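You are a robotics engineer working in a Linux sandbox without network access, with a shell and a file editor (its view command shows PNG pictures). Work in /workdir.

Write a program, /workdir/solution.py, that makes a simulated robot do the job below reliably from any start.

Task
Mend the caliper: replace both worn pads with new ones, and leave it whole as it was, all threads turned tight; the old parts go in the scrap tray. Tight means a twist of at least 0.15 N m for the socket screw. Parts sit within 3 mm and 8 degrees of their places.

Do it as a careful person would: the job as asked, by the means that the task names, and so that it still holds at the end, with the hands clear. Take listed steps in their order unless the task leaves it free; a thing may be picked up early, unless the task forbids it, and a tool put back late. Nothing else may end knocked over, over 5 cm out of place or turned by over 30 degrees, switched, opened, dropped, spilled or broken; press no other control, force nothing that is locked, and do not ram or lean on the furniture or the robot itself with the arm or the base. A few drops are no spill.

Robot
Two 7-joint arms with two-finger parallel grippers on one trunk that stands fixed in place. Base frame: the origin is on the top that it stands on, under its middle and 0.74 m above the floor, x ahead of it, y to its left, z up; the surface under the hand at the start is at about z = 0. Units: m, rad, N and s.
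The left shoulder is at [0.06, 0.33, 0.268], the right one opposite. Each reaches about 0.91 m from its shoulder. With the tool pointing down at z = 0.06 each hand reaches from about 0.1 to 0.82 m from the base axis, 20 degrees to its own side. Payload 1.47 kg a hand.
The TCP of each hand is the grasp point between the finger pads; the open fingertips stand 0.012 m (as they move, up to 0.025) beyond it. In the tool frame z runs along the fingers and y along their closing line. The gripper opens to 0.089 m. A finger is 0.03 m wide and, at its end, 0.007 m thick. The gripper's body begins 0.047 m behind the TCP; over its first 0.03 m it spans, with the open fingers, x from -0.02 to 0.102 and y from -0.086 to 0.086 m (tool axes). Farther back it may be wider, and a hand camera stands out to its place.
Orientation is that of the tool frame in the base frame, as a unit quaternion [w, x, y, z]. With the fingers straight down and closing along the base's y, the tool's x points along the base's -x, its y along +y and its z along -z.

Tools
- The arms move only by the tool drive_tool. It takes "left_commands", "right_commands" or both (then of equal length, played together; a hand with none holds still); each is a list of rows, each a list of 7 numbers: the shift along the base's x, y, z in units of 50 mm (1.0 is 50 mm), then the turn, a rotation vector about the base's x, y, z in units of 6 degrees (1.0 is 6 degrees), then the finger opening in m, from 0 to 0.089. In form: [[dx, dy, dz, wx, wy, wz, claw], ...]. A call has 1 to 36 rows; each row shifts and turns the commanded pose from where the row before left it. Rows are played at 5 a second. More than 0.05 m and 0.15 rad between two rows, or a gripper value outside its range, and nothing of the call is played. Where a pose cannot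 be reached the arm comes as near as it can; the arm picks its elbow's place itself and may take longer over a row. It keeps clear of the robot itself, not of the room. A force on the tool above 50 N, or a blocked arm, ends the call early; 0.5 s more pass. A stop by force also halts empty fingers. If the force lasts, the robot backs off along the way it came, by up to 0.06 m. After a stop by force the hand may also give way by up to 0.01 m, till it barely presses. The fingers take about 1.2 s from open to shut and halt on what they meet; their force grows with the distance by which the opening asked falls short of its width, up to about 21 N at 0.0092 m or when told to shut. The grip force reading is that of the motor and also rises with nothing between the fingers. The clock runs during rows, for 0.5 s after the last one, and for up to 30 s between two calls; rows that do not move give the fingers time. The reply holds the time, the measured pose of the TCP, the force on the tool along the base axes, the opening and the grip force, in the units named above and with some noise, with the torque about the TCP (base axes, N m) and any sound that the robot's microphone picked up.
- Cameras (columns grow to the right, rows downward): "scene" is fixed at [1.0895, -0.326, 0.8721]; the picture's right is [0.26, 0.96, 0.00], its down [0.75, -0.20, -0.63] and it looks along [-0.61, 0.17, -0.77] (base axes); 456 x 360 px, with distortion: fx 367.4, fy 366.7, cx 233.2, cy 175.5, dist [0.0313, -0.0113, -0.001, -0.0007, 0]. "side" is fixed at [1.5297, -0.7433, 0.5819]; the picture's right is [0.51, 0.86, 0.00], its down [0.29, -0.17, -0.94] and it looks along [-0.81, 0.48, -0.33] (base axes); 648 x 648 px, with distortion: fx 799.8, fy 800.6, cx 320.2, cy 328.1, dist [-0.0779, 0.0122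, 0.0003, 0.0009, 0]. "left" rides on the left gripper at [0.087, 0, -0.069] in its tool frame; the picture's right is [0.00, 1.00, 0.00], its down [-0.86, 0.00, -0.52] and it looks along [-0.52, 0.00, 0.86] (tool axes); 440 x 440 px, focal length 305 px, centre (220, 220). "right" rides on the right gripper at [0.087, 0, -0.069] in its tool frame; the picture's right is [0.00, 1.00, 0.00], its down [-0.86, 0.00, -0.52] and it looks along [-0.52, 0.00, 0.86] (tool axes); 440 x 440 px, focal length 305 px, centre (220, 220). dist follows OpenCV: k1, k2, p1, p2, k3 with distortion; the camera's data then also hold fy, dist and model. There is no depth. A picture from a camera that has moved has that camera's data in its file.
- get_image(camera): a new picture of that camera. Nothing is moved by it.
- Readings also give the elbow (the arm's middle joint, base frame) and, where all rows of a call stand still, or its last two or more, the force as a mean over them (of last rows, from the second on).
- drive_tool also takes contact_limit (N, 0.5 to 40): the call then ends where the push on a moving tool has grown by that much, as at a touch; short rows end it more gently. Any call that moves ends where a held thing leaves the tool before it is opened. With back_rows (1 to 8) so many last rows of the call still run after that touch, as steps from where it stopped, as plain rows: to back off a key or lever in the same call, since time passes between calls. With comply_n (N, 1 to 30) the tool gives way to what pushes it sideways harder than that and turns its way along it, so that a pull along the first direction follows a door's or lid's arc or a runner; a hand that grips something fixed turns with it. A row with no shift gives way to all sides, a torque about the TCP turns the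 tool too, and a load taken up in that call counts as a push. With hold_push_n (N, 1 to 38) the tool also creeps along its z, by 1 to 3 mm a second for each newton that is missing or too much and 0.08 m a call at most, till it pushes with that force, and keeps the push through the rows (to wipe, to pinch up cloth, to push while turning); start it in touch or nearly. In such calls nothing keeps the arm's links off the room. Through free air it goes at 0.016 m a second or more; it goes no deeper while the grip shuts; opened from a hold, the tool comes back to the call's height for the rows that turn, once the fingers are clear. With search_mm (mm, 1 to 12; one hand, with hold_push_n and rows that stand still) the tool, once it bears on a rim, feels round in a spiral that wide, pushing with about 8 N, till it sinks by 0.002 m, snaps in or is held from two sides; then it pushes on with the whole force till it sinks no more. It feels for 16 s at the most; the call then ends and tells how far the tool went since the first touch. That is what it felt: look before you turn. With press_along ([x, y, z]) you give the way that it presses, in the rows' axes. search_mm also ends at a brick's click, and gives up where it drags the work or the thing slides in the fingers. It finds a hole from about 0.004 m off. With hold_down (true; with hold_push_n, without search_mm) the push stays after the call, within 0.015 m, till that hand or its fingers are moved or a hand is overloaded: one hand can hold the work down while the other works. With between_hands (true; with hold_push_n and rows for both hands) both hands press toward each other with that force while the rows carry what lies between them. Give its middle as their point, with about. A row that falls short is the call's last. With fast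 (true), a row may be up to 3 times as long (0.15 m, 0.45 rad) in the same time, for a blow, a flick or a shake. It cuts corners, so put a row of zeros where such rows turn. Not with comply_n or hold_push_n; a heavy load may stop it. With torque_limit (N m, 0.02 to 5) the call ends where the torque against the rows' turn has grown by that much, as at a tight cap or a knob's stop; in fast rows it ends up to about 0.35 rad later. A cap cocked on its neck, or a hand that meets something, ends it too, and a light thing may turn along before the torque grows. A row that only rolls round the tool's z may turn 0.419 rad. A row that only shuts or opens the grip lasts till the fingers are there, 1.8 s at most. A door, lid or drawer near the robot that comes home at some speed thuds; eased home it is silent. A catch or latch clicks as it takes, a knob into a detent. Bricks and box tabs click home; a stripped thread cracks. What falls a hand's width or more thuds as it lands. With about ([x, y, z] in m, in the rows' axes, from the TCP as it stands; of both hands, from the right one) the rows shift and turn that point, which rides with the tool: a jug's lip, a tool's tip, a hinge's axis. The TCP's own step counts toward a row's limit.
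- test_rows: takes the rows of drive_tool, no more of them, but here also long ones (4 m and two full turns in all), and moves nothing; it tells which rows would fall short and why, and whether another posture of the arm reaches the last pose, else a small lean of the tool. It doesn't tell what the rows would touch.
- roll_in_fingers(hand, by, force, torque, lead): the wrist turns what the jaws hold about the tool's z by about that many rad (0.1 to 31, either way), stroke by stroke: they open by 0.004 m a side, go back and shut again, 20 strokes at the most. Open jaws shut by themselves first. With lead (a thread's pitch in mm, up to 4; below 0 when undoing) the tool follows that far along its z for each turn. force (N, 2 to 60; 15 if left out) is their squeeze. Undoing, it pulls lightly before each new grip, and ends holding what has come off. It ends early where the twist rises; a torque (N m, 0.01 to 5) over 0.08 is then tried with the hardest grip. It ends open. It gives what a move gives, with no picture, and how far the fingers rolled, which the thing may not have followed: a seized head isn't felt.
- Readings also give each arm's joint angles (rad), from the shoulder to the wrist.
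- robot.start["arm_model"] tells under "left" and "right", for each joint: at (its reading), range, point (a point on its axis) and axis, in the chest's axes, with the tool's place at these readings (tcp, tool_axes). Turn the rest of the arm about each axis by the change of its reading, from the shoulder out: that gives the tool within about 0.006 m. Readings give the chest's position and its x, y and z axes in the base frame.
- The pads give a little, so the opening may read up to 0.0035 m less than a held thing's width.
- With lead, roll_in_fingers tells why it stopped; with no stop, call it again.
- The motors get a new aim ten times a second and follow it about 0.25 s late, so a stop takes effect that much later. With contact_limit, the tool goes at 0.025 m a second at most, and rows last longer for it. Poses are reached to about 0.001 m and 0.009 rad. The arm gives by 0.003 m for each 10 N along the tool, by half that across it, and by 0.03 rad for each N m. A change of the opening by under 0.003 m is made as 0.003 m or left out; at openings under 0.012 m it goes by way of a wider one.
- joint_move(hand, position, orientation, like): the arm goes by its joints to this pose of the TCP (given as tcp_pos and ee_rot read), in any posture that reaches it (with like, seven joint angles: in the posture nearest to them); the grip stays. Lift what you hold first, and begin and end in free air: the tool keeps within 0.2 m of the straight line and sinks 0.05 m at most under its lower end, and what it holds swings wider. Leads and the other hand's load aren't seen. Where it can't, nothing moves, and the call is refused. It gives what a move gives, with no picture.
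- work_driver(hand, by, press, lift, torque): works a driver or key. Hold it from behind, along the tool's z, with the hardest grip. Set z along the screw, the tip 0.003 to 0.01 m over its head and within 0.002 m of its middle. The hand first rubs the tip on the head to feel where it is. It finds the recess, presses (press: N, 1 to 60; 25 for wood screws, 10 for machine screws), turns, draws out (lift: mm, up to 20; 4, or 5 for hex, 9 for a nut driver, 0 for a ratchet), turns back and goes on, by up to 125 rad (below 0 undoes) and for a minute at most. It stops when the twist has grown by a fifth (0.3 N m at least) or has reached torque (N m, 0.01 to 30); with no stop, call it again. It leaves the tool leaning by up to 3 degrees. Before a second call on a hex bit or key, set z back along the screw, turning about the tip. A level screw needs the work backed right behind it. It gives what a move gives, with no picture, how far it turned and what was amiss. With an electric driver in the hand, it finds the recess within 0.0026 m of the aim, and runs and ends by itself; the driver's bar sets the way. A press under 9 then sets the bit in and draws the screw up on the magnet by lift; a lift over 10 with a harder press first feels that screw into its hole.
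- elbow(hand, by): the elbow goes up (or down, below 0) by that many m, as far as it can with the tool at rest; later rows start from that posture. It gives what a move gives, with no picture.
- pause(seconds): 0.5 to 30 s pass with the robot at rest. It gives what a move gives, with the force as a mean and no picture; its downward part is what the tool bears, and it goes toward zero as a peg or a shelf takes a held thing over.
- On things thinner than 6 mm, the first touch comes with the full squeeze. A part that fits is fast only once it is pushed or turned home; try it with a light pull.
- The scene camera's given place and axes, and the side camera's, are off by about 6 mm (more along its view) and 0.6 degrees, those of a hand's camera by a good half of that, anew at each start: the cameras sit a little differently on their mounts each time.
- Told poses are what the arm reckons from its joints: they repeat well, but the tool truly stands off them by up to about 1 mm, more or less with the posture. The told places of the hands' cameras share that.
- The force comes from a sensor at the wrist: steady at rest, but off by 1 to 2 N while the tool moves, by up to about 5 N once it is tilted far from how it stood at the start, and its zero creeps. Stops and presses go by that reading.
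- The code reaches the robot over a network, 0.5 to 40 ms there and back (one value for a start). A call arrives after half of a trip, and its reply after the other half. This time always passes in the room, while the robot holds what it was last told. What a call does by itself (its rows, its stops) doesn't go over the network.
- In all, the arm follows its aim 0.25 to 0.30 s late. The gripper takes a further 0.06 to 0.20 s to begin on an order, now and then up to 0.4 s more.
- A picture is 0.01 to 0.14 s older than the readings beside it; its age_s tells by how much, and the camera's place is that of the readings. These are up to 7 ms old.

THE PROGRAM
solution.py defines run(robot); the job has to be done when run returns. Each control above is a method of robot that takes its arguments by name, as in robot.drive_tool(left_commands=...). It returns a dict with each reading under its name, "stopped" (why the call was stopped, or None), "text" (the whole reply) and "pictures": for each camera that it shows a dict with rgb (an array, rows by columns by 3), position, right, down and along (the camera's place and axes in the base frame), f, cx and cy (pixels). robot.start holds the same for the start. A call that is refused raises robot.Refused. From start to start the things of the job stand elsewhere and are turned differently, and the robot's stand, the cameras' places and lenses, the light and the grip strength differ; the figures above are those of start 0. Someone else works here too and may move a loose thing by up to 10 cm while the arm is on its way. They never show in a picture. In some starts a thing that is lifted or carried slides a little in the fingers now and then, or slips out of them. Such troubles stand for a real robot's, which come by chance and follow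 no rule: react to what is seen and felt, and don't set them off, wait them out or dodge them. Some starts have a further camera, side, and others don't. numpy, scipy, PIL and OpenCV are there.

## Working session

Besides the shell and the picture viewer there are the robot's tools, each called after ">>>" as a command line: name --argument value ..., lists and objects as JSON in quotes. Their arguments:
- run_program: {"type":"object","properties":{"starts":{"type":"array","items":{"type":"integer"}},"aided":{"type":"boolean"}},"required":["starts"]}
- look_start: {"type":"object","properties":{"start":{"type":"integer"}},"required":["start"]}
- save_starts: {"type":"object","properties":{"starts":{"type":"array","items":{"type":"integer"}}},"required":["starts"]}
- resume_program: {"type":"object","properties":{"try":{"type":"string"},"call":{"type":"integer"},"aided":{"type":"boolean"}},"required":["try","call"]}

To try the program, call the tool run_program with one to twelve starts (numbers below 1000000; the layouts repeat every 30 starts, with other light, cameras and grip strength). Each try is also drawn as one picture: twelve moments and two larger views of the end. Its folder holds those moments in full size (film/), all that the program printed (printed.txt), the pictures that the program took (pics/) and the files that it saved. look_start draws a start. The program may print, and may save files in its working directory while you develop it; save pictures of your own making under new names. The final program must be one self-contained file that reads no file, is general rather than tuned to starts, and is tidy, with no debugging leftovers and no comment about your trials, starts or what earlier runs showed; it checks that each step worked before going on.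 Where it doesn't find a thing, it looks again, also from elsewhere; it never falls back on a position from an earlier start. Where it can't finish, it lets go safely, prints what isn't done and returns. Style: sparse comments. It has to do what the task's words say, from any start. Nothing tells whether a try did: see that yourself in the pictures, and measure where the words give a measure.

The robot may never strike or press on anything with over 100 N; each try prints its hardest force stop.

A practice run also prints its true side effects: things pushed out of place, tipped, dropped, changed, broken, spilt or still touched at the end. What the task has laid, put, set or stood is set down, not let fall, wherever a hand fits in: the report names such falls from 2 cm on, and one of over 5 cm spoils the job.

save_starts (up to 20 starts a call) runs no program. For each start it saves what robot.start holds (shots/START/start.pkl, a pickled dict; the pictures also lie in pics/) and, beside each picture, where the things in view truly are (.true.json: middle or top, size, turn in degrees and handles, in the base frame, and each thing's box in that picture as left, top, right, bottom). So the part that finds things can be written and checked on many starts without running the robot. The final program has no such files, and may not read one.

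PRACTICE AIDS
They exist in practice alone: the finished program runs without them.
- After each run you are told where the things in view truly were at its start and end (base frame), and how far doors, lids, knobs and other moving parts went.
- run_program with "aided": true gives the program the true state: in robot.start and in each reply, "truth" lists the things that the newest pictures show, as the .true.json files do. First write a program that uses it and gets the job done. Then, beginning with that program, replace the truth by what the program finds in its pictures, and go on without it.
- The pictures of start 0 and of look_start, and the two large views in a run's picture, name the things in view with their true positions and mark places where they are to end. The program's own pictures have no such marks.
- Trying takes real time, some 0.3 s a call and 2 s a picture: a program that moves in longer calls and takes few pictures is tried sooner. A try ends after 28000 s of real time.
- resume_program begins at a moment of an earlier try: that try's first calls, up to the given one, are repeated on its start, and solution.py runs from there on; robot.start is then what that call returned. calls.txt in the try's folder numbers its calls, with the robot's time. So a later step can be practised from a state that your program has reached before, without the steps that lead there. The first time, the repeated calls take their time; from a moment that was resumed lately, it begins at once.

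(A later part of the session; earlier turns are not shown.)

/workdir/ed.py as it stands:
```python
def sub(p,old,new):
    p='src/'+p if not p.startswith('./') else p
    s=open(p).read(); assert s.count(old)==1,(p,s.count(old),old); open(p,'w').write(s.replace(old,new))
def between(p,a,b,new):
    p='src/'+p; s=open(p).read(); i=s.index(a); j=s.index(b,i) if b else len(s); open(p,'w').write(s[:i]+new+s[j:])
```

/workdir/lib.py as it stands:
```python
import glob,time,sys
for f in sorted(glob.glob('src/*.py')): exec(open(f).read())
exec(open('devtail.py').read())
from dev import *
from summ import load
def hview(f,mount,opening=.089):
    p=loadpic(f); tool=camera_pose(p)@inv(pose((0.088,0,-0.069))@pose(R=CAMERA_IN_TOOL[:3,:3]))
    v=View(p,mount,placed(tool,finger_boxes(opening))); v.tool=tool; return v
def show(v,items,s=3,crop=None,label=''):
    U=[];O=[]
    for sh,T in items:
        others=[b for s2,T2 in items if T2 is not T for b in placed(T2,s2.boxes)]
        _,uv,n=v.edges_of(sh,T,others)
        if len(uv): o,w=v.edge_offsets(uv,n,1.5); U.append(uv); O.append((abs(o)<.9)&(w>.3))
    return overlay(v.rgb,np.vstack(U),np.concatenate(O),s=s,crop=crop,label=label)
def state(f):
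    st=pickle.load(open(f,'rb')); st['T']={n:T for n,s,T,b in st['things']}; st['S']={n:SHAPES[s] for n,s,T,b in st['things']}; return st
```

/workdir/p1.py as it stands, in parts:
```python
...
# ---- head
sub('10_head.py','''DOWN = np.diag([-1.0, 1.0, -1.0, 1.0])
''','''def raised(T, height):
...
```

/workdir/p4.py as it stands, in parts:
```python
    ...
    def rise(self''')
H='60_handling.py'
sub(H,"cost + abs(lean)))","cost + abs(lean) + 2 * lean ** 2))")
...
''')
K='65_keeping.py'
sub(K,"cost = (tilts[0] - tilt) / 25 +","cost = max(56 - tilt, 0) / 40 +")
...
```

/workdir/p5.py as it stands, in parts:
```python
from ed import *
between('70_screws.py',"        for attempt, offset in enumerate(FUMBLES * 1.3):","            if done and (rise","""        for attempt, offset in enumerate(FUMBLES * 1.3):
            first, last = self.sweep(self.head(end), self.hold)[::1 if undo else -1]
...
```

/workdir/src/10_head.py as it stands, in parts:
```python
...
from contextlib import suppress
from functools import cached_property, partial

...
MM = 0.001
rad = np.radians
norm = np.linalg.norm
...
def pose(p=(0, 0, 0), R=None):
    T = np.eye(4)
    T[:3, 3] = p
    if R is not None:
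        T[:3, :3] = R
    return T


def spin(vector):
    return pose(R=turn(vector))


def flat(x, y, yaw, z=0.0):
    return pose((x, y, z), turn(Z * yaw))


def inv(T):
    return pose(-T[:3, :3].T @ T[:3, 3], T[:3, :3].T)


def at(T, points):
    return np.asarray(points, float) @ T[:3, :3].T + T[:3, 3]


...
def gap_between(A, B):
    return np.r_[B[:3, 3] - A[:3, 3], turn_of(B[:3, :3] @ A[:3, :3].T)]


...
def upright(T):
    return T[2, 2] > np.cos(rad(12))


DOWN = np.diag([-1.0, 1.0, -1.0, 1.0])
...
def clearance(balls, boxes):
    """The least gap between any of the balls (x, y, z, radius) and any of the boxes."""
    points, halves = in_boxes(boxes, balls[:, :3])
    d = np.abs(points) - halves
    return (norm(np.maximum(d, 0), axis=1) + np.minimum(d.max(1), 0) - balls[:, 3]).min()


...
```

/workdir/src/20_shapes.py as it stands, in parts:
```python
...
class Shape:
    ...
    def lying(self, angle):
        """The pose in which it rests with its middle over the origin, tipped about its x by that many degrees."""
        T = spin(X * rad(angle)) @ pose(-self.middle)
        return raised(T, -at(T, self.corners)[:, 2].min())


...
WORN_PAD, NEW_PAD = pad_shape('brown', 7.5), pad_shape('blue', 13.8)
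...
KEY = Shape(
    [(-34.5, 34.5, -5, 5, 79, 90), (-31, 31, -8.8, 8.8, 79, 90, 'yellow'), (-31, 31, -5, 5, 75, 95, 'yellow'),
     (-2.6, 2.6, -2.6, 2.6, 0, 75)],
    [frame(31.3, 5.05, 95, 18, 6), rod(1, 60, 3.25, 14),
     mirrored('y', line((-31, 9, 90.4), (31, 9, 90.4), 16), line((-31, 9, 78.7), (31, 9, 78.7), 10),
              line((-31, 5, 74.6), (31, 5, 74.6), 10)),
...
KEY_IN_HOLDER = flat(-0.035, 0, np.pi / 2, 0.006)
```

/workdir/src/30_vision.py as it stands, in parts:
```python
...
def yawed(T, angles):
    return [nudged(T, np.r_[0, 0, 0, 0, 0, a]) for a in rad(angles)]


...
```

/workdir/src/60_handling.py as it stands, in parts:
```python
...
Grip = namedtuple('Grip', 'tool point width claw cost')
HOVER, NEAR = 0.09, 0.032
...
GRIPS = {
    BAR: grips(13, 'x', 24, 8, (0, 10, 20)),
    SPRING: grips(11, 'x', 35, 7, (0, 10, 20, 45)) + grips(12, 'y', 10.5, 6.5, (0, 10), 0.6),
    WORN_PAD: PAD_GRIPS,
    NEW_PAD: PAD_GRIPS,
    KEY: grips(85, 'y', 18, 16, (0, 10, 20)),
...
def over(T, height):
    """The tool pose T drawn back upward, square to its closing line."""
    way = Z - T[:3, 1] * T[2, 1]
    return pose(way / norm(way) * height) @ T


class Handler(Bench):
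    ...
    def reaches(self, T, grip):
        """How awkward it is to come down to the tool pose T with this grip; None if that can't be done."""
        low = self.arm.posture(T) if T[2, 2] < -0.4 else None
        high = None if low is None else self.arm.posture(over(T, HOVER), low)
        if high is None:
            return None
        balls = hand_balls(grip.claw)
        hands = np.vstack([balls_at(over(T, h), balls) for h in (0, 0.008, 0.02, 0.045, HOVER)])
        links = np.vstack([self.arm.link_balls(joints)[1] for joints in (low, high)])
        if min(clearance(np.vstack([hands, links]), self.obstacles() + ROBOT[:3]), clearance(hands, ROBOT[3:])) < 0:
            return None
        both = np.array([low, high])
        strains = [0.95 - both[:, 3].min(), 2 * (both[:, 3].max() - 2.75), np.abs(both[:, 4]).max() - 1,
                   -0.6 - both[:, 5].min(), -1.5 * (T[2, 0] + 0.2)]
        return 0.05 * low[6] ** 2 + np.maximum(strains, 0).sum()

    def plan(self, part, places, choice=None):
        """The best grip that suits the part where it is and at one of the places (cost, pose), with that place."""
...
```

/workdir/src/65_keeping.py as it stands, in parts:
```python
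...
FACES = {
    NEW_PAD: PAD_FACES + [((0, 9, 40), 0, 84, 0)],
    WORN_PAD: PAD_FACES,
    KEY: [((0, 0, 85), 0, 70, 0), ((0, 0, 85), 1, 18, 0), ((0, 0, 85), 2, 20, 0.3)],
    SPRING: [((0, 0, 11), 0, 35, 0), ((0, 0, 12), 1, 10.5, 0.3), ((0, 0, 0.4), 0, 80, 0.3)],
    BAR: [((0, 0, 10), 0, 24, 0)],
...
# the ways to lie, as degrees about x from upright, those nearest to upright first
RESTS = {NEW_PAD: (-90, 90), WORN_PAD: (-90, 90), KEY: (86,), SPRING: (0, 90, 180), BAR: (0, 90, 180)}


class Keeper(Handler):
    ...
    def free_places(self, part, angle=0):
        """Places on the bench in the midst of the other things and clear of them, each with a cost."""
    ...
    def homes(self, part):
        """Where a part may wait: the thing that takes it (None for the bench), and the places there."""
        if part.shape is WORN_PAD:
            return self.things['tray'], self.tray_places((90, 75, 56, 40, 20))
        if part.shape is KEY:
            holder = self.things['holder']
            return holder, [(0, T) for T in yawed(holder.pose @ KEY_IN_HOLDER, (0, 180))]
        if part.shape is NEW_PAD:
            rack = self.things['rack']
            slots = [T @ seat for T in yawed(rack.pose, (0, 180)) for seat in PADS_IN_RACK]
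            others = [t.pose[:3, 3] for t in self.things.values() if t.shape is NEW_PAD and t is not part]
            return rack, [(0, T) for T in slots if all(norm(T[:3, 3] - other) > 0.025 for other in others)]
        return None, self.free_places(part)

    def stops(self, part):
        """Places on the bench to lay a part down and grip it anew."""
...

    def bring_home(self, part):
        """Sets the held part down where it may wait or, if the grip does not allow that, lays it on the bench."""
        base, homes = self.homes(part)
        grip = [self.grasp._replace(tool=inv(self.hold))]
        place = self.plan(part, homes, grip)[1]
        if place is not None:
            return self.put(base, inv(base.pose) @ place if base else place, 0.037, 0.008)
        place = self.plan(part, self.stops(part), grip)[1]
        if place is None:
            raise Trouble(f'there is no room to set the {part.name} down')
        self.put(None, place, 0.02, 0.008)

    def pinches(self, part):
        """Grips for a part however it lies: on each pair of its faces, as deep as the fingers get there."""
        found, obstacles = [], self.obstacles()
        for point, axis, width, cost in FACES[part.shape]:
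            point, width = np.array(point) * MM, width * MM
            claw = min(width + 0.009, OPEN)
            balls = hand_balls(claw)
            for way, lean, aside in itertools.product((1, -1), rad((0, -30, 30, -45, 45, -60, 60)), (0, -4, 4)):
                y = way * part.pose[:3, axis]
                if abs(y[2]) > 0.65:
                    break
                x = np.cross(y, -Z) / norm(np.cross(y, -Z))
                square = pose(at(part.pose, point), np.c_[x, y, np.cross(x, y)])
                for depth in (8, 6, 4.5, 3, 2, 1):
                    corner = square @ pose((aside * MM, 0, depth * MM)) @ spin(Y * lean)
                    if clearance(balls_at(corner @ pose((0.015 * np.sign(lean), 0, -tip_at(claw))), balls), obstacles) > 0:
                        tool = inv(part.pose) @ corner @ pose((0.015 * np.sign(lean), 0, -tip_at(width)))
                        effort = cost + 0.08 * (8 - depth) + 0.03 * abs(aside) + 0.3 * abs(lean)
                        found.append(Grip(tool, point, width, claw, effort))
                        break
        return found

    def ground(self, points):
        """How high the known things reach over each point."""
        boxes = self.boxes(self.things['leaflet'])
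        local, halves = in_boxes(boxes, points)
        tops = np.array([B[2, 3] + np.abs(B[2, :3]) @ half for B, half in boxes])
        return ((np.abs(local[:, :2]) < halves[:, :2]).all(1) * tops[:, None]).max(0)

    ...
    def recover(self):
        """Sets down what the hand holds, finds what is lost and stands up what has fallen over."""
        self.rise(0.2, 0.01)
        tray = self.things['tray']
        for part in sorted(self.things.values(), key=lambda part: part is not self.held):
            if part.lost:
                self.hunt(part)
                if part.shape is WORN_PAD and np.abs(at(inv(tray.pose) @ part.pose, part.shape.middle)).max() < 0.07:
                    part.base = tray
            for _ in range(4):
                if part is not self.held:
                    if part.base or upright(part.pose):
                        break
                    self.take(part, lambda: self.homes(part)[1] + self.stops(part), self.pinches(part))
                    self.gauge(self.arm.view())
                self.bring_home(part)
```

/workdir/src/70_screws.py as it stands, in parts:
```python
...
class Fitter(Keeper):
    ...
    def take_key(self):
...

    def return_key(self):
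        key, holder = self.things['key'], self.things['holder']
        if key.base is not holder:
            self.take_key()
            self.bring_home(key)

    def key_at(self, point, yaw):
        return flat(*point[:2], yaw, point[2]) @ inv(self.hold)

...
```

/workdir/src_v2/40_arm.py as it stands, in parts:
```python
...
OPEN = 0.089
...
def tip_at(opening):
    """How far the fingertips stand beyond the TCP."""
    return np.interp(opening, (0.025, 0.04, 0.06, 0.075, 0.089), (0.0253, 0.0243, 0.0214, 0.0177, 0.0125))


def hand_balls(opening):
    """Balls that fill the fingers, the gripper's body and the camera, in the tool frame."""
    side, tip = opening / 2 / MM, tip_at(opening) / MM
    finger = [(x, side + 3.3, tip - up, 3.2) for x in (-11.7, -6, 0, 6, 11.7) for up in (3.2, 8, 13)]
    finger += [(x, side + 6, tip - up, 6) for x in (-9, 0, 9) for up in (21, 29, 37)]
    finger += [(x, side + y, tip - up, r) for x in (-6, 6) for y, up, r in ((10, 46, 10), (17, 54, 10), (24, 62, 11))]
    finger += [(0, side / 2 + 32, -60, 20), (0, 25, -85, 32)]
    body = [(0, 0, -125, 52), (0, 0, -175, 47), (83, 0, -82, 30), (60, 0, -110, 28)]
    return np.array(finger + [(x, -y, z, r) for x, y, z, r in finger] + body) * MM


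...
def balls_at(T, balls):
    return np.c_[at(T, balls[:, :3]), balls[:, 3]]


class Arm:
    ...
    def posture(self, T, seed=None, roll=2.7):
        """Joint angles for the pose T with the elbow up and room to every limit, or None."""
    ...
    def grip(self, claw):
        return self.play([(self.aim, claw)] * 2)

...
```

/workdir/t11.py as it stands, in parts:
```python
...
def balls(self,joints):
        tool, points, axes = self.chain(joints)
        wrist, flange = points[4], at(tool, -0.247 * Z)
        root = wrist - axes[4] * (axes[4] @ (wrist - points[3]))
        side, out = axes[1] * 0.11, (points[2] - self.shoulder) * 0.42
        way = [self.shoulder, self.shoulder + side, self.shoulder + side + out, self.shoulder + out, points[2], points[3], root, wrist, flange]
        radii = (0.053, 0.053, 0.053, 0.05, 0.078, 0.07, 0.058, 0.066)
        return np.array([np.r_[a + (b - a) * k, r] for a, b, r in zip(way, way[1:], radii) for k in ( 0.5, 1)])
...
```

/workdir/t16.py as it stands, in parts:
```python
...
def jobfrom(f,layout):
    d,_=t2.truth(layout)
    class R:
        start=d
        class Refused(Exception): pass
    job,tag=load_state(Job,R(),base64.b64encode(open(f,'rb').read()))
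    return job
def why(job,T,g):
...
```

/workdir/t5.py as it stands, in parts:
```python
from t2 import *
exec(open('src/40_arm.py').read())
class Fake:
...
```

```bash
cd /workdir; cut -c1-250 runs/022_start112/printed.txt | grep -v 'drive_tool> stopped.*TOUCH' | head -120
```

```text
[272 0s] ===== 7 scrap worn pad 2
[272 0s] take worn pad 2 0.03 [-0.   -0.17 -0.98] [ 0.5815 -0.6719  0.007 ]
[274 461s]      TRUE new brake pad [0.063, -0.182, 0.04] -38.0 [0.104, 0.016, 0.068]
[274 461s]      TRUE pad spring [0.283, -0.224, 0.009] -45.0 [0.08, 0.013, 0.018]
[274 461s]      TRUE new brake pad [0.093, -0.143, 0.04] -38.0 [0.104, 0.016, 0.068]
[274 461s]      TRUE pad spring [0.443, -0.385, 0.009] -45.0 [0.08, 0.013, 0.018]
[274 461s]      TRUE retaining bar [0.423, -0.284, 0.01] -75.0 [0.024, 0.142, 0.02]
[274 461s]      TRUE socket screw [0.367, -0.3, 0.014] -37.0 [0.013, 0.013, 0.028]
[274 461s]      TRUE socket screw [0.479, -0.269, 0.014] 110.0 [0.013, 0.013, 0.028]
[274 461s]      TRUE worn pad [0.267, -0.44, 0.072] -45.0 [0.104, 0.01, 0.068]
[274 461s]      TRUE worn pad [0.597, -0.573, 0.009] 169.0 [0.104, 0.01, 0.068]
[274 461s]      TRUE brake caliper [0.283, -0.424, 0.072] -45.0 [0.164, 0.152, 0.084]
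[274 461s]      TRUE pad holder [0.077, -0.164, 0.013] -38.0 [0.132, 0.096, 0.026]
[274 461s]      TRUE scrap tray [0.59, -0.604, 0.015] -11.0 [0.17, 0.17, 0.03]
[274 461s]      TRUE leaflet [0.531, -0.115, 0.133] -35.0 [0.42, 0.193, 0.265]
[274 461s]      TRUE hex key [0.133, -0.047, 0.054] 76.0 [0.07, 0.018, 0.095]
[274 461s]      TRUE key holder [0.167, -0.055, 0.018] -14.0 [0.132, 0.05, 0.036]
[274 461s] inspect worn pad 2 0.7685 [ -0.2  -0.4   0.1 -11.4   7.9   1.8]
[278 467s] gripped 0.0299 [-0.2 -0.1  0.5 -0.7 -1.1 -2.3] [-0.49 -0.11  0.45]
[279 468s]   <drive_tool> stopped in row 4 (right hand): the held thing left the tool; the comma
[279 468s] lift stopped stopped in row 4 (right hand): the held thing left the tool; the comma [-0.3 -0.5  0.4]
[279 468s] TROUBLE the worn pad 2 has slipped out of the fingers
[287 481s] spot worn pad 2 [0.73, 0.17, 0.47, 0.19, 0.51] [(0.66, 0.8), (0.1, 0.27), (0.41, 0.63), (0.08, 0.23), (0.41, 0.47), (0.7, 0.8)]
[287 481s] hunt worn pad 2 0.6989 0.7973 caliper [ 0.2666 -0.4401  0.0723] [[0.71, -0.71, -0.0], [0.71, 0.71, -0.03], [0.02, 0.02, 1.0]]
[287 481s] take worn pad 2 0.03 [-0.   -0.17 -0.98] [ 0.5815 -0.6719  0.007 ]
[290 488s] inspect worn pad 2 0.8182 [ 0.4  0.7  0.   3.7 -0.2 -2.3]
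[293 493s] gripped 0.0299 [ 0.2  0.1 -0.2  1.1  0.3  0.6] [-0.39 -0.66  0.6 ]
[297 500s]      TRUE worn pad [0.587, -0.646, 0.084] 169.0 [0.104, 0.01, 0.068]
[297 500s] gauge worn pad 2 0.7658 [  0.5   0.4  -0.4   6.  -24.   -1. ] 0.0299 False
[297 500s] SLID
[297 500s] locate tray 0.7879 [-3.8  4.2  0.1  0.2  0.1  1.9]
[301 509s] lowered worn pad 2 -0.0025 None [-0.6  0.6  1.7] [ 0.1  0.4 -2.5 -5.3 -1.  -1.5]
[305 514s]      TRUE worn pad [0.582, -0.643, 0.009] 169.0 [0.104, 0.01, 0.068]
[305 514s] locate tray 0.68 [ 0.7 -0.  -0.2  0.3  0.1 -0.3]
[305 514s] STATE 8
[305 514s] ===== 8 fit new pad 1
[305 514s] take new pad 1 0.03 [-0.   -0.34 -0.94] [ 0.2652 -0.4419  0.0378]
[308 519s] locate rack 0.9125 [-0.4 -0.3  0.2 -1.5  0.3  0.8]
[308 519s] inspect new pad 1 0.9237 [ 0.2  0.   0.2 -3.7 -0.8  1.9]
[310 520s] locate rack 0.7948 [ 0.   0.1  0.4 -0.8  1.2  0.2]
[310 520s] inspect new pad 1 0.7937 [ 0.1  0.2  0.1 -0.2 -1.1  1.4]
[314 525s] gripped 0.0299 [ 0.2  0.4 -0.3 -1.6 -0.5 -2.6] [-0.59 -0.65  0.43]
[318 530s] FORCED DROP new pad 1 [ 0.2237 -0.2458  0.1327]
[319 532s]   <drive_tool> heard: thud
[320 533s] TROUBLE the new pad 1 has slipped out of the fingers
[323 537s]      TRUE new brake pad [0.283, -0.202, 0.008] -16.0 [0.104, 0.016, 0.068]
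[323 537s]      TRUE pad spring [0.36, -0.136, 0.006] -7.0 [0.08, 0.013, 0.018]
[323 537s]      TRUE leaflet [0.532, -0.115, 0.133] -35.0 [0.42, 0.193, 0.265]
[328 546s] spot new pad 1 [0.15, 0.7, 0.61, 0.68, 0.53] [(0.12, 0.22), (0.75, 0.9), (0.62, 0.65), (0.66, 0.75), (0.56, 0.23), (0.25, 0.31)]
[328 546s] hunt new pad 1 0.749 0.903 None [ 0.2826 -0.2025  0.0079] [[0.96, -0.27, -0.01], [-0.01, -0.02, -1.0], [0.27, 0.96, -0.02]]
[328 546s] take new pad 1 0.068 [ 0.01  1.   -0.  ] [ 0.5735 -0.4371  0.0138]
[331 551s] locate new pad 1 0.8226 [ 0.1  0.3 -0.4  0.  -1.1  2.3]
[333 552s] locate new pad 1 0.7016 [-0.3 -0.3 -0.1  1.  -2.4 -0.3]
[337 558s] gripped 0.068 [-0.3  0.9  0.7  2.2 -2.1 -0.2] [-0.63 -0.61  1.16]
[340 560s]      TRUE new brake pad [0.282, -0.202, 0.098] -16.0 [0.104, 0.016, 0.068]
[340 560s] gauge new pad 1 0.7586 [-0.2  0.1  0.3 -9.1 -2.3  3.2] 0.068 False
[342 562s]      TRUE new brake pad [0.583, -0.384, 0.04] -16.0 [0.104, 0.016, 0.068]
[342 562s] gauge new pad 1 0.8046 [ -0.1   0.   -0.1 -13.1   0.9   3.4] 0.068 False
[345 569s] lowered new pad 1 -0.0002 stopped in row 24 (right hand): TOUCHu [-0.5 -0.5 -1.6] [ 1.3 -0.7 -0.2 -0.5  1.4 -4.1]
[347 572s] take new pad 1 0.068 [0. 1. 0.] [ 0.5734 -0.437   0.0138]
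[349 573s]      TRUE new brake pad [0.584, -0.385, 0.008] -16.0 [0.104, 0.016, 0.068]
[349 573s] locate new pad 1 0.75 [-0.3 -0.3 -0.1 -0.1 -0.1  2.9]
[351 574s] locate new pad 1 0.6855 [ 0.1  0.1 -0.  -0.4  0.2 -1. ]
[354 579s] gripped 0.068 [-0.2  0.2 -0.2 -3.3  0.3  8.3] [-0.66 -0.46  0.78]
[357 582s]      TRUE new brake pad [0.583, -0.385, 0.097] -16.0 [0.104, 0.016, 0.068]
[357 582s] gauge new pad 1 0.8506 [-0.4 -0.   0.2  0.2 -1.6 -6.3] 0.068 False
[359 583s]      TRUE new brake pad [0.583, -0.384, 0.041] -16.0 [0.104, 0.016, 0.068]
[359 583s] gauge new pad 1 0.8046 [-0.2  0.2  0.2  1.9  0.1 -5.5] 0.068 False
[362 590s] lowered new pad 1 -0.0002 stopped in row 24 (right hand): TOUCHu [-0.1 -0.6 -1.8] [ 0.5  0.4 -0.2  0.2  0.9 -0. ]
[364 593s] take new pad 1 0.068 [0. 1. 0.] [ 0.5737 -0.4171  0.0138]
[366 594s]      TRUE new brake pad [0.583, -0.384, 0.008] -16.0 [0.104, 0.016, 0.068]
[366 594s] locate new pad 1 0.7581 [ 0.  -0.2 -0.1 -0.3 -0.5 -5.1]
[368 595s] locate new pad 1 0.6935 [ 0.1 -0.   0.1  0.2  0.4 -0.6]
[373 602s] gripped 0.068 [ 0.5 -0.2 -0.3 -2.   0.3  5.8] [-0.59 -0.31  0.86]
[376 605s]      TRUE new brake pad [0.583, -0.384, 0.098] -16.0 [0.104, 0.016, 0.068]
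[376 605s] gauge new pad 1 0.8161 [ 0.1 -0.  -0.1  0.2 -0.4 -4.3] 0.068 False
[378 606s]      TRUE new brake pad [0.583, -0.385, 0.04] -16.0 [0.104, 0.016, 0.068]
[378 606s] gauge new pad 1 0.8161 [ 0.2 -0.1 -0.5  1.7 -0.1 -3.4] 0.068 False
[380 612s] lowered new pad 1 -0.0 stopped in row 24 (right hand): TOUCHu [ 0.1 -0.5 -1.9] [-0.1  0.1 -0.   2.1  0.3 -0. ]
[382 615s] take new pad 1 0.068 [ 0.  1. -0.] [ 0.5737 -0.4171  0.0138]
[384 616s] locate new pad 1 0.75 [ 0.3 -0.1 -0.2 -0.5 -0.2 -2.5]
[386 617s] locate new pad 1 0.6855 [ 0.1 -0.   0.  -0.2  0.6 -0.1]
[388 621s] gripped 0.068 [ 0.1 -0.   0.3 -0.8  0.   2.6] [-0.43 -0.46  0.98]
[391 624s] gauge new pad 1 0.7931 [ 0.1  0.5  0.1 -2.1 -2.3 -3.4] 0.068 False
[393 625s]      TRUE new brake pad [0.582, -0.385, 0.041] -16.0 [0.104, 0.016, 0.068]
[393 625s] gauge new pad 1 0.8046 [ 0.2 -0.1  0.4  2.  -0.4 -3.1] 0.068 False
[396 632s] lowered new pad 1 -0.0003 stopped in row 24 (right hand): TOUCHu [-0.5 -0.5 -1.4] [ 0.4  0.2 -0.3 -0.  -1.2 -0. ]
[398 636s] TROUBLE no grip suits the new pad 1
[399 638s] take new pad 1 0.068 [-0.  1. -0.] [ 0.5737 -0.4171  0.0138]
[401 640s] locate new pad 1 0.75 [-0.1 -0.  -0.3 -0.2  0.3 -0.1]
[403 641s] locate new pad 1 0.6935 [ 0.4 -0.1  0.4  0.2  0.5 -0.7]
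[407 647s] gripped 0.068 [ 0.1 -0.1  0.2 -0.2 -2.8  2.8] [-0.43 -0.35  0.69]
[410 650s]      TRUE new brake pad [0.582, -0.384, 0.098] -15.0 [0.104, 0.016, 0.068]
[410 650s] gauge new pad 1 0.8276 [-0.2  0.1  0.   0.9 -3.8 -0.5] 0.068 False
[412 651s]      TRUE new brake pad [0.583, -0.384, 0.036] -15.0 [0.104, 0.016, 0.068]
[412 651s] gauge wide 14 0.2874 0.814 [-0.1  0.3 -5.1 33.7 -7.5  1.8]
[412 651s] gauge new pad 1 0.814 [  0.2  -0.3  -5.1 -34.5  -1.6   1.8] 0.068 False
[412 651s] SLID
[415 658s] lowered new pad 1 0.0 stopped in row 24 (right hand): TOUCHu [-0.5 -0.2 -1.7] [-0.3 -0.3  0.  -7.2  1.8  7.7]
[417 661s] take new pad 1 0.068 [-0.  1.  0.] [ 0.574  -0.4172  0.0138]
[419 662s]      TRUE new brake pad [0.582, -0.385, 0.008] -15.0 [0.104, 0.016, 0.068]
[419 662s] locate new pad 1 0.7581 [ 0.1 -0.6  0.   0.5  0.2 -1.4]
[421 663s] locate new pad 1 0.8286 [-0.  -0.1 -0.2  0.2  0.3  0.3]
[425 670s] gripped 0.068 [-0.7  0.2 -0.4 -7.5 -4.6 -0.3] [-0.57 -0.19  0.87]
[428 672s]      TRUE new brake pad [0.581, -0.385, 0.098] -15.0 [0.104, 0.016, 0.068]
[428 672s] gauge new pad 1 0.8161 [-0.4  0.1  0.3 -2.1 -1.7  0.4] 0.068 False
[430 673s]      TRUE new brake pad [0.583, -0.384, 0.041] -15.0 [0.104, 0.016, 0.068]
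[430 673s] gauge new pad 1 0.8046 [-0.1  0.1  0.   2.9 -1.   1.3] 0.068 False
[432 680s] lowered new pad 1 0.0002 stopped in row 24 (right hand): TOUCHu [-0.2 -0.3 -2. ] [-0.3  0.6  0.2  4.4 -2.1 -4.2]
[434 682s] take new pad 1 0.068 [-0.  1.  0.] [ 0.5738 -0.4172  0.0138]
[436 684s]      TRUE new brake pad [0.583, -0.384, 0.008] -15.0 [0.104, 0.016, 0.068]
[436 684s] locate new pad 1 0.7742 [ 0.4 -0.1 -0.5 -0.9 -0.6  0.9]
[438 684s] locate new pad 1 0.6935 [ 0.1 -0.  -0.2 -0.7  0.7  0.5]
[440 689s] gripped 0.068 [ 0.1  0.2 -0.1 -3.5 -4.8  0.7] [-0.42 -0.26  0.92]
[443 691s] gauge new pad 1 0.7816 [ 0.4  0.2  0.2  3.2 -5.7  0. ] 0.068 False
[445 692s]      TRUE new brake pad [0.582, -0.385, 0.04] -15.0 [0.104, 0.016, 0.068]
[445 692s] gauge new pad 1 0.8046 [ 0.5  0.1  0.6  6.3 -3.2  1.3] 0.068 False
[447 698s] lowered new pad 1 -0.0004 stopped in row 24 (right hand): TOUCHu [-0.4 -0.2 -1.7] [ 0.7 -0.2 -0.4 -0.  -4.2 -0. ]
[449 701s] take new pad 1 0.068 [-0.  1. -0.] [ 0.5738 -0.4172  0.0138]
[451 702s] locate new pad 1 0.7742 [-0.8 -0.1  0.   0.1  0.4  2.1]
```

View /workdir/runs/022_start112/film.png

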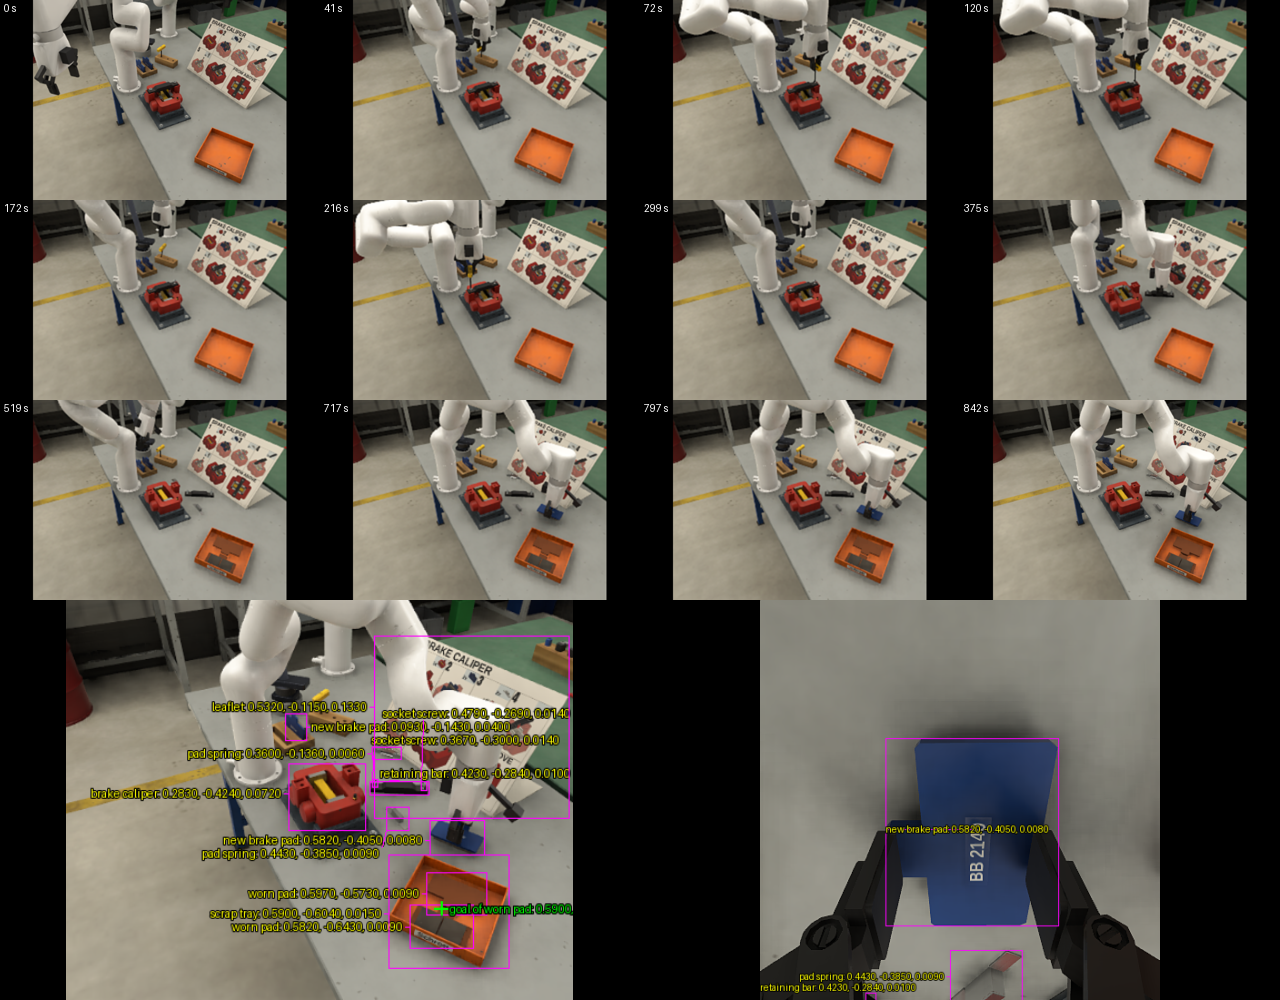

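```bash
cd /workdir; cat t16.py; ls runs/022_start112/*.pkl
```

```text
from lib import *
import t2
def jobfrom(f,layout):
    d,_=t2.truth(layout)
    class R:
        start=d
        class Refused(Exception): pass
    job,tag=load_state(Job,R(),base64.b64encode(open(f,'rb').read()))
    return job
def why(job,T,g):
    arm=job.arm
    low=arm.posture(T)
    if low is None: return 'noIK %.3f'%norm(at(T,-0.247*Z)-arm.shoulder)
    high=arm.posture(raised(T,HOVER),low)
    if high is None: return 'noIKhigh %.3f'%norm(at(raised(T,HOVER),-0.247*Z)-arm.shoulder)
    hands=np.vstack([balls_at(raised(T,h),hand_balls(g.claw)) for h in (0,.008,.02,.045,HOVER)])
    links=np.vstack([arm.link_balls(j)[1] for j in (low,high)])
    r=[]
    for n,bs in [(t.name,grown(placed(t.pose,t.shape.boxes),.008*(t.name=='leaflet'))) for t in job.things.values()]+[('robot',ROBOT[:3])]:
        for w,b in (('hand',hands),('link',links)):
            c=clearance(b,bs)
            if c<0: r.append('%s/%s %.1f'%(n,w,c*1000))
    if clearance(hands,ROBOT[3:])<0: r.append('base')
    return ' '.join(r) or 'ok j4=%.2f'%high[3]
if __name__=='__main__':
    job=jobfrom(sys.argv[1],int(sys.argv[2]))
    p=job.things['new pad 1']; c=job.things['caliper']; start=p.pose
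    for g in GRIPS[p.shape]:
        p.pose=start; a=why(job,p.pose@g.tool,g); out=[]
        if a[:2]=='ok':
            for seat in PAD_SEATS: p.pose=c.pose@seat; out.append(why(job,p.pose@g.tool,g))
        print('w%.0f'%(g.width*1000),np.round((start@g.tool)[:3,2],2),a,out)
runs/022_start112/state_305.pkl
```

```bash
cd /workdir && cat > t19.py <<'EOF'
from t16 import *
job=jobfrom('runs/022_start112/state_305.pkl',22)
p=job.things['new pad 1']; p.base=None
p.pose=flat(0.583,-0.384,rad(-16))@p.shape.lying(-90)
print(np.round(p.pose,3))
G=job.pinches(p); start=p.pose
base,homes=job.homes(p)
for g in G:
    if g.width>0.04: continue
    p.pose=start; T=p.pose@g.tool; a=why(job,T,g); out=[]
    for c,H in homes: p.pose=H; out.append((why(job,H@g.tool,g), round((H@g.tool)[2,2],2)))
    print('w%.0f'%(g.width*1000),np.round(T[:3,2],2),np.round(T[:3,0],2),round(g.cost,2),a,out)
EOF
python3 t19.py
```

```text
[[ 0.961  0.     0.276  0.574]
 [-0.276  0.     0.961 -0.417]
 [ 0.    -1.     0.     0.014]
 [ 0.     0.     0.     1.   ]]
w30 [ 0.14  0.48 -0.87] [0.24 0.83 0.5 ] 0.36 ok j4=1.93 [('base', np.float64(0.44)), ('noIK 0.483', np.float64(0.44))]
w30 [ 0.14  0.48 -0.87] [0.24 0.83 0.5 ] 0.64 ok j4=1.92 [('base', np.float64(0.44)), ('noIK 0.487', np.float64(0.44))]
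w30 [ 0.14  0.48 -0.87] [0.24 0.83 0.5 ] 0.48 ok j4=1.93 [('base', np.float64(0.44)), ('noIK 0.481', np.float64(0.44))]
w30 [ 0.19  0.68 -0.71] [0.19 0.68 0.71] 0.6 ok j4=1.90 [('noIK 0.392', np.float64(0.66)), ('noIK 0.502', np.float64(0.66))]
w30 [ 0.19  0.68 -0.71] [0.19 0.68 0.71] 1.04 ok j4=1.89 [('noIK 0.396', np.float64(0.66)), ('noIK 0.507', np.float64(0.66))]
w30 [ 0.19  0.68 -0.71] [0.19 0.68 0.71] 0.56 ok j4=1.91 [('noIK 0.388', np.float64(0.66)), ('noIK 0.497', np.float64(0.66))]
w30 [ 0.24  0.83 -0.5 ] [0.14 0.48 0.87] 0.91 ok j4=1.84 [('noIK 0.431', np.float64(0.83)), ('noIK 0.512', np.float64(0.83))]
w30 [ 0.24  0.83 -0.5 ] [0.14 0.48 0.87] 1.19 ok j4=1.83 [('noIK 0.435', np.float64(0.83)), ('noIK 0.516', np.float64(0.83))]
w30 [ 0.24  0.83 -0.5 ] [0.14 0.48 0.87] 0.79 new pad 1/hand -0.1 [('noIK 0.427', np.float64(0.83)), ('noIK 0.507', np.float64(0.83))]
w30 [ 0.14  0.48 -0.87] [-0.24 -0.83 -0.5 ] 0.36 ok j4=1.93 [('base', np.float64(0.44)), ('holder/hand -57.1 holder/link -15.0 rack/hand -32.8 key/hand -40.3 new pad 2/hand -29.5', np.float64(0.44))]
w30 [ 0.14  0.48 -0.87] [-0.24 -0.83 -0.5 ] 0.48 ok j4=1.93 [('base', np.float64(0.44)), ('holder/hand -57.3 holder/link -14.0 rack/hand -30.8 key/hand -37.6 new pad 2/hand -30.1', np.float64(0.44))]
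w30 [ 0.14  0.48 -0.87] [-0.24 -0.83 -0.5 ] 0.64 ok j4=1.93 [('base', np.float64(0.44)), ('holder/hand -54.0 holder/link -13.9 rack/hand -29.2 key/hand -41.2 new pad 2/hand -27.0', np.float64(0.44))]
w30 [-0.14 -0.48 -0.87] [-0.24 -0.83  0.5 ] 0.76 ok j4=1.58 [('base', np.float64(-0.56)), ('holder/hand -22.0 key/hand -17.8', np.float64(-0.56))]
w30 [-0.14 -0.48 -0.87] [-0.24 -0.83  0.5 ] 0.76 ok j4=1.58 [('base', np.float64(-0.56)), ('holder/hand -18.1 key/hand -18.5', np.float64(-0.56))]
w30 [-0.14 -0.48 -0.87] [-0.24 -0.83  0.5 ] 1.04 ok j4=1.59 [('base', np.float64(-0.56)), ('holder/hand -25.9 key/hand -17.4 new pad 2/hand -0.7', np.float64(-0.56))]
w30 [ 0.19  0.68 -0.71] [-0.19 -0.68 -0.71] 0.6 ok j4=1.90 [('rack/hand -17.4 new pad 1/hand -4.6 base', np.float64(0.66)), ('holder/hand -47.6 holder/link -44.3 rack/hand -22.6 key/hand -34.4 key/link -2.1 new pad 1/hand -4.6 new pad 2/hand -19.6', np.float64(0.66))]
w30 [ 0.19  0.68 -0.71] [-0.19 -0.68 -0.71] 0.56 ok j4=1.91 [('rack/hand -20.8 new pad 1/hand -6.6 base', np.float64(0.66)), ('holder/hand -43.8 holder/link -48.1 rack/hand -23.7 key/hand -35.8 key/link -5.0 new pad 1/hand -6.6 new pad 2/hand -21.1', np.float64(0.66))]
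```

```bash
cd /workdir && cat > p6.py <<'EOF'
from ed import *
K='65_keeping.py'
between(K,"        if part.shape is KEY:\n            holder","    def bring_home",'''        if part.shape is KEY:
            holder, angles = self.things['holder'], np.arange(0, 360, 30)
            return holder, list(zip(2.0 * (angles % 180 > 0), yawed(holder.pose @ KEY_IN_HOLDER, angles)))
        return None, self.free_places(part, PAD_LEAN * (part.shape is NEW_PAD))

    def stops(self, part):
        """Places on the bench to lay a part down another way round, to grip it anew."""
        return [(cost + 4 + 2 * k, T) for k, angle in enumerate(RESTS[part.shape]) if angle
                for cost, T in self.free_places(part, angle)[::5] if norm(gap_between(part.pose, T)[3:]) > 1]

''')
sub(K,"BAR: (0, 90, 180)}\n","BAR: (0, 90, 180)}\nPAD_LEAN = -15\n")
sub('10_head.py',"np.cos(rad(12))","np.cos(rad(20))")
between('70_screws.py',"    def return_key","    def key_at",'''    def return_key(self):
        key, holder = self.things['key'], self.things['holder']
        if key.base is not holder or abs(key.pose[:3, 0] @ holder.pose[:3, 0]) > 0.35:
            self.take_key()
            self.bring_home(key)

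''')
EOF
python3 p6.py && cat > t19.py <<'EOF'
from t16 import *
job=jobfrom('runs/022_start112/state_305.pkl',22)
for name,angles in (('new pad 1',(-90,90)),('spring 1',(90,180)),('key',(86,)),('worn pad 1',(-90,90))):
  p=job.things[name]; keep=p.pose,p.base; p.base=None
  for a in angles:
    out=[]
    for xy in ((0.583,-0.384),(0.283,-0.30),(0.45,-0.55)):
      for yaw in (-16,74,164,254):
        p.pose=flat(*xy,rad(yaw))@p.shape.lying(a); t0=time.time()
        g,T=job.plan(p,job.homes(p)[1]+job.stops(p),job.pinches(p))
        out.append('-' if g is None else 'w%.0f l%.0f>%.0f t%.0f %.0fs'%(g.width*1000,np.degrees(np.arccos(-(p.pose@g.tool)[2,2])),np.degrees(np.arccos(-(T@g.tool)[2,2])),np.degrees(np.arccos(min(T[2,2],1))),time.time()-t0))
    print(name,a,' | '.join(out),flush=True)
  p.pose,p.base=keep
EOF
python3 t19.py
```

```text
new pad 1 -90 w30 l30>45 t15 4s | w30 l45>30 t15 6s | w30 l60>15 t15 1s | w68 l0>0 t90 1s | w30 l45>30 t15 5s | w68 l30>30 t90 1s | - | w68 l30>30 t90 0s | w30 l60>15 t15 2s | w30 l30>45 t15 4s | w30 l60>15 t15 1s | w30 l30>45 t15 3s
new pad 1 90 w84 l60>45 t15 12s | w84 l0>0 t90 1s | w84 l0>0 t90 1s | w30 l45>60 t15 5s | w84 l30>30 t90 1s | w52 l0>0 t90 0s | w84 l30>30 t90 0s | w52 l0>0 t90 0s | w84 l60>45 t15 12s | w84 l0>0 t90 1s | w84 l60>45 t15 13s | w84 l0>0 t90 3s
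spring 1 90 w35 l60>30 t0 19s | w80 l0>0 t90 5s | w80 l0>0 t90 7s | w80 l0>0 t90 22s | w80 l30>30 t90 1s | - | w35 l30>30 t90 17s | - | w35 l60>30 t0 20s | w80 l0>0 t90 7s | w35 l60>30 t0 20s | w80 l0>0 t90 15s
spring 1 180 w80 l0>0 t180 4s | w80 l0>0 t180 2s | w80 l0>0 t180 1s | w80 l0>0 t180 3s | w80 l0>0 t180 0s | w10 l30>30 t180 1s | w80 l0>0 t180 3s | w10 l30>30 t180 1s | w80 l0>0 t180 5s | w80 l0>0 t180 2s | w80 l0>0 t180 5s | w80 l0>0 t180 2s
key 86 w70 l60>26 t0 0s | w70 l0>0 t86 0s | w70 l30>56 t0 0s | w70 l45>41 t0 0s | - | - | w70 l30>56 t0 0s | - | w70 l30>56 t0 0s | w70 l30>56 t0 0s | w70 l30>56 t0 0s | w70 l30>56 t0 0s
worn pad 1 -90 w52 l0>0 t90 1s | w52 l0>0 t90 1s | w68 l0>15 t75 1s | w30 l30>45 t75 1s | w30 l30>4 t56 0s | w52 l0>0 t90 0s | - | w68 l30>30 t90 1s | w52 l0>0 t90 1s | w68 l0>15 t75 1s | w68 l0>15 t75 1s | w52 l0>0 t90 1s
worn pad 1 90 w68 l0>15 t75 1s | w30 l30>30 t90 1s | w52 l0>0 t90 1s | w52 l0>0 t90 1s | - | w52 l0>15 t75 1s | w30 l30>4 t56 0s | w52 l0>0 t90 0s | w68 l0>15 t75 1s | w52 l0>0 t90 1s | w52 l0>0 t90 1s | w68 l0>15 t75 1s
```

```bash
cd /workdir && cat > p7.py <<'EOF'
from ed import *
K='65_keeping.py'
between(K,"    def pinches","    def ground",'''    def pinches(self, part):
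        """Grips for a part however it lies: on each pair of its faces, as deep as the fingers get there."""
        found, obstacles = [], self.obstacles()
        for point, axis, width, cost in FACES[part.shape]:
            point, width = np.array(point) * MM, width * MM
            claw = min(width + 0.009, OPEN)
            for way, lean, aside in itertools.product((1, -1), rad((0, -30, 30, -42, 42, -54, 54, -64, 64)),
                                                      (0, -7, 7, -11, 11, -13.5, 13.5)):
                y = way * part.pose[:3, axis]
                if abs(y[2]) > 0.65:
                    break
                x = np.cross(y, -Z) / norm(np.cross(y, -Z))
                tips = pose(at(part.pose, point), np.c_[x, y, np.cross(x, y)]) @ spin(Y * lean) @ pose(X * aside * MM)
                depths = (depth for depth in (8, 5, 3, 1.5, 0) if clearance(
                    balls_at(tips @ pose(Z * (depth * MM - tip_at(claw))), hand_balls(claw)), obstacles) > 0)
                for depth in itertools.islice(depths, 2):
                    tool = inv(part.pose) @ tips @ pose(Z * (depth * MM - tip_at(width)))
                    effort = cost + 0.15 * (8 - depth) + 0.003 * aside ** 2 + 0.3 * abs(lean)
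                    found.append(Grip(tool, point, width, claw, effort))
        return found

''')
sub(K,"lambda: self.homes(part)[1] + self.stops(part)","lambda: self.homes(part)[1] + self.stops(part)")
sub(K,"return None, self.free_places(part, PAD_LEAN * (part.shape is NEW_PAD))","return None, self.free_places(part, PAD_LEAN * (part.shape is NEW_PAD))[::4]")
H='60_handling.py'
between(H,"        low = self.arm.posture(T) if T[2, 2]","        hands = np.vstack([balls_at(over",'''        balls = hand_balls(grip.claw)
        if T[2, 2] > -0.4 or (balls[:, :3] @ T[2, :3] - balls[:, 3]).min() < -T[2, 3]:
            return None
        low = self.arm.posture(T)
        high = None if low is None else self.arm.posture(over(T, HOVER), low)
        if high is None:
            return None
''')
sub('40_arm.py',"def hand_balls(","@cache\ndef hand_balls(")
sub('10_head.py',"import cached_property, partial","import cache, cached_property, partial")
EOF
python3 p7.py && python3 t19.py
```

```text
new pad 1 -90 w30 l30>45 t15 5s | w30 l54>21 t15 5s | w30 l64>11 t15 4s | w68 l0>0 t90 2s | w30 l42>33 t15 2s | w52 l0>0 t90 1s | - | w68 l30>30 t90 1s | w30 l64>11 t15 3s | w30 l30>45 t15 5s | w30 l64>11 t15 3s | w30 l30>45 t15 3s
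new pad 1 90 w84 l64>41 t15 3s | w84 l0>0 t90 2s | w84 l0>0 t90 2s | w30 l54>51 t15 4s | w84 l0>0 t90 1s | w52 l0>0 t90 1s | w84 l42>63 t15 2s | w52 l0>0 t90 1s | w84 l64>41 t15 3s | w84 l0>0 t90 2s | w84 l42>63 t15 3s | w84 l0>0 t90 2s
spring 1 90 w35 l54>36 t0 1s | w35 l0>0 t90 1s | w35 l0>0 t90 1s | w35 l54>36 t0 1s | w80 l0>0 t90 0s | - | w35 l0>0 t90 0s | - | w35 l64>26 t0 1s | w35 l0>0 t90 1s | w35 l64>26 t0 1s | w35 l0>0 t90 1s
spring 1 180 w80 l0>0 t180 2s | w80 l0>0 t180 1s | w80 l0>0 t180 1s | w80 l0>0 t180 2s | w80 l0>0 t180 1s | w10 l0>0 t180 0s | w80 l30>60 t90 1s | w10 l0>0 t180 0s | w80 l30>60 t90 2s | w80 l30>60 t90 2s | w80 l30>60 t90 2s | w80 l0>0 t180 1s
key 86 w70 l54>32 t0 1s | w70 l0>0 t86 1s | w70 l30>56 t0 1s | w70 l30>56 t0 1s | - | - | w70 l30>56 t0 0s | - | w70 l30>56 t0 1s | w70 l30>56 t0 0s | w70 l30>56 t0 1s | w70 l30>56 t0 1s
worn pad 1 -90 w52 l0>0 t90 3s | w30 l0>0 t90 2s | w68 l0>15 t75 3s | w30 l0>0 t90 2s | w30 l0>0 t90 1s | w52 l0>0 t90 1s | - | w52 l0>15 t75 1s | w52 l0>0 t90 2s | w30 l0>0 t90 2s | w68 l0>15 t75 2s | w30 l0>0 t90 2s
worn pad 1 90 w68 l0>15 t75 2s | w30 l0>0 t90 1s | w52 l0>0 t90 2s | w30 l0>15 t75 2s | - | w52 l0>15 t75 1s | w30 l0>0 t90 1s | w52 l0>0 t90 1s | w68 l0>15 t75 1s | w30 l0>0 t90 1s | w52 l0>0 t90 1s | w30 l0>15 t75 1s
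```

```bash
cd /workdir && cat > p8.py <<'EOF'
from ed import *
K='65_keeping.py'
between(K,"    def stops","    def bring_home",'''    def stops(self, part):
        """Places to lay a part down another way round, best where the hand can then lean in from its top end."""
        places = []
        for k, angle in enumerate(RESTS[part.shape]):
            for cost, T in self.free_places(part, angle)[::5] if angle else ():
                top, heading = at(T, np.array(FACES[part.shape][0][0]) * MM), np.arctan2(T[1, 2], T[0, 2])
                tool = flat(*top[:2], heading, 0.03) @ DOWN @ spin(Y * rad(58)) @ pose(Z * -0.02)
                if norm(gap_between(part.pose, T)[3:]) > 1:
                    cramped = self.reaches(tool, GRIPS[part.shape][0]) is None
                    places.append((cost + 6 + 6 * k + 2 * cramped, T))
        return places

''')
EOF
python3 p8.py && sed -i 's/out.append(.-. if g is None else/\n        if g is not None and T[2,2]<.5 and p.shape is not WORN_PAD:\n            p.pose=T; g2,T2=job.plan(p,job.homes(p)[1]+job.stops(p),job.pinches(p)); out.append("(then %s)"%(g2 and round(np.degrees(np.arccos(min(T2[2,2],1))))))\n        out.append("-" if g is None else/' t19.py && sed -i 's/^ *$//' t19.py && python3 t19.py
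```

```text
new pad 1 -90 w30 l30>45 t15 5s | w30 l54>21 t15 5s | w30 l64>11 t15 4s | (then 15) | w68 l0>0 t90 6s | w30 l42>33 t15 2s | (then 15) | w68 l30>30 t90 8s | - | (then 15) | w52 l0>0 t90 5s | w30 l64>11 t15 3s | w30 l30>45 t15 5s | w30 l64>11 t15 3s | w30 l30>45 t15 3s
new pad 1 90 w84 l64>41 t15 3s | (then 15) | w84 l0>0 t90 5s | (then 15) | w84 l0>0 t90 5s | w30 l54>51 t15 4s | (then 15) | w84 l0>0 t90 5s | (then 15) | w52 l0>0 t90 5s | w84 l42>63 t15 2s | (then 15) | w52 l0>0 t90 5s | w84 l64>41 t15 3s | (then 15) | w84 l0>0 t90 5s | w84 l42>63 t15 3s | (then 15) | w84 l0>0 t90 5s
spring 1 90 w35 l54>36 t0 1s | (then 0) | w35 l0>0 t90 3s | (then 0) | w35 l0>0 t90 3s | w35 l54>36 t0 2s | (then 0) | w80 l0>0 t90 3s | - | (then 0) | w35 l0>0 t90 3s | - | w35 l64>26 t0 2s | (then 0) | w35 l0>0 t90 3s | w35 l64>26 t0 2s | (then 0) | w35 l0>0 t90 3s
spring 1 180 (then 0) | w80 l36>36 t90 3s | (then 90) | w80 l0>0 t180 4s | (then 90) | w80 l0>0 t180 4s | (then 0) | w80 l60>60 t90 4s | (then 90) | w80 l0>0 t180 3s | (then 90) | w10 l0>0 t180 3s | (then 0) | w80 l60>60 t90 3s | (then 90) | w10 l0>0 t180 3s | (then 0) | w80 l60>60 t90 3s | (then 0) | w80 l60>60 t90 3s | (then 0) | w80 l60>60 t90 4s | (then 90) | w80 l0>0 t180 4s
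key 86 w70 l54>32 t0 1s | (then 0) | w70 l0>0 t86 2s | w70 l30>56 t0 1s | w70 l30>56 t0 1s | - | - | w70 l30>56 t0 1s | - | w70 l30>56 t0 1s | w70 l30>56 t0 1s | w70 l30>56 t0 1s | w70 l30>56 t0 1s
worn pad 1 -90 w52 l0>0 t90 3s | w30 l0>0 t90 2s | w68 l0>15 t75 2s | w30 l0>0 t90 2s | w30 l0>0 t90 1s | w52 l0>0 t90 1s | - | w52 l0>15 t75 1s | w52 l0>0 t90 2s | w30 l0>0 t90 2s | w68 l0>15 t75 2s | w30 l0>0 t90 2s
worn pad 1 90 w68 l0>15 t75 2s | w30 l0>0 t90 2s | w52 l0>0 t90 2s | w30 l0>15 t75 2s | - | w52 l0>15 t75 1s | w30 l0>0 t90 1s | w52 l0>0 t90 1s | w68 l0>15 t75 2s | w30 l0>0 t90 2s | w52 l0>0 t90 2s | w30 l0>15 t75 1s
```

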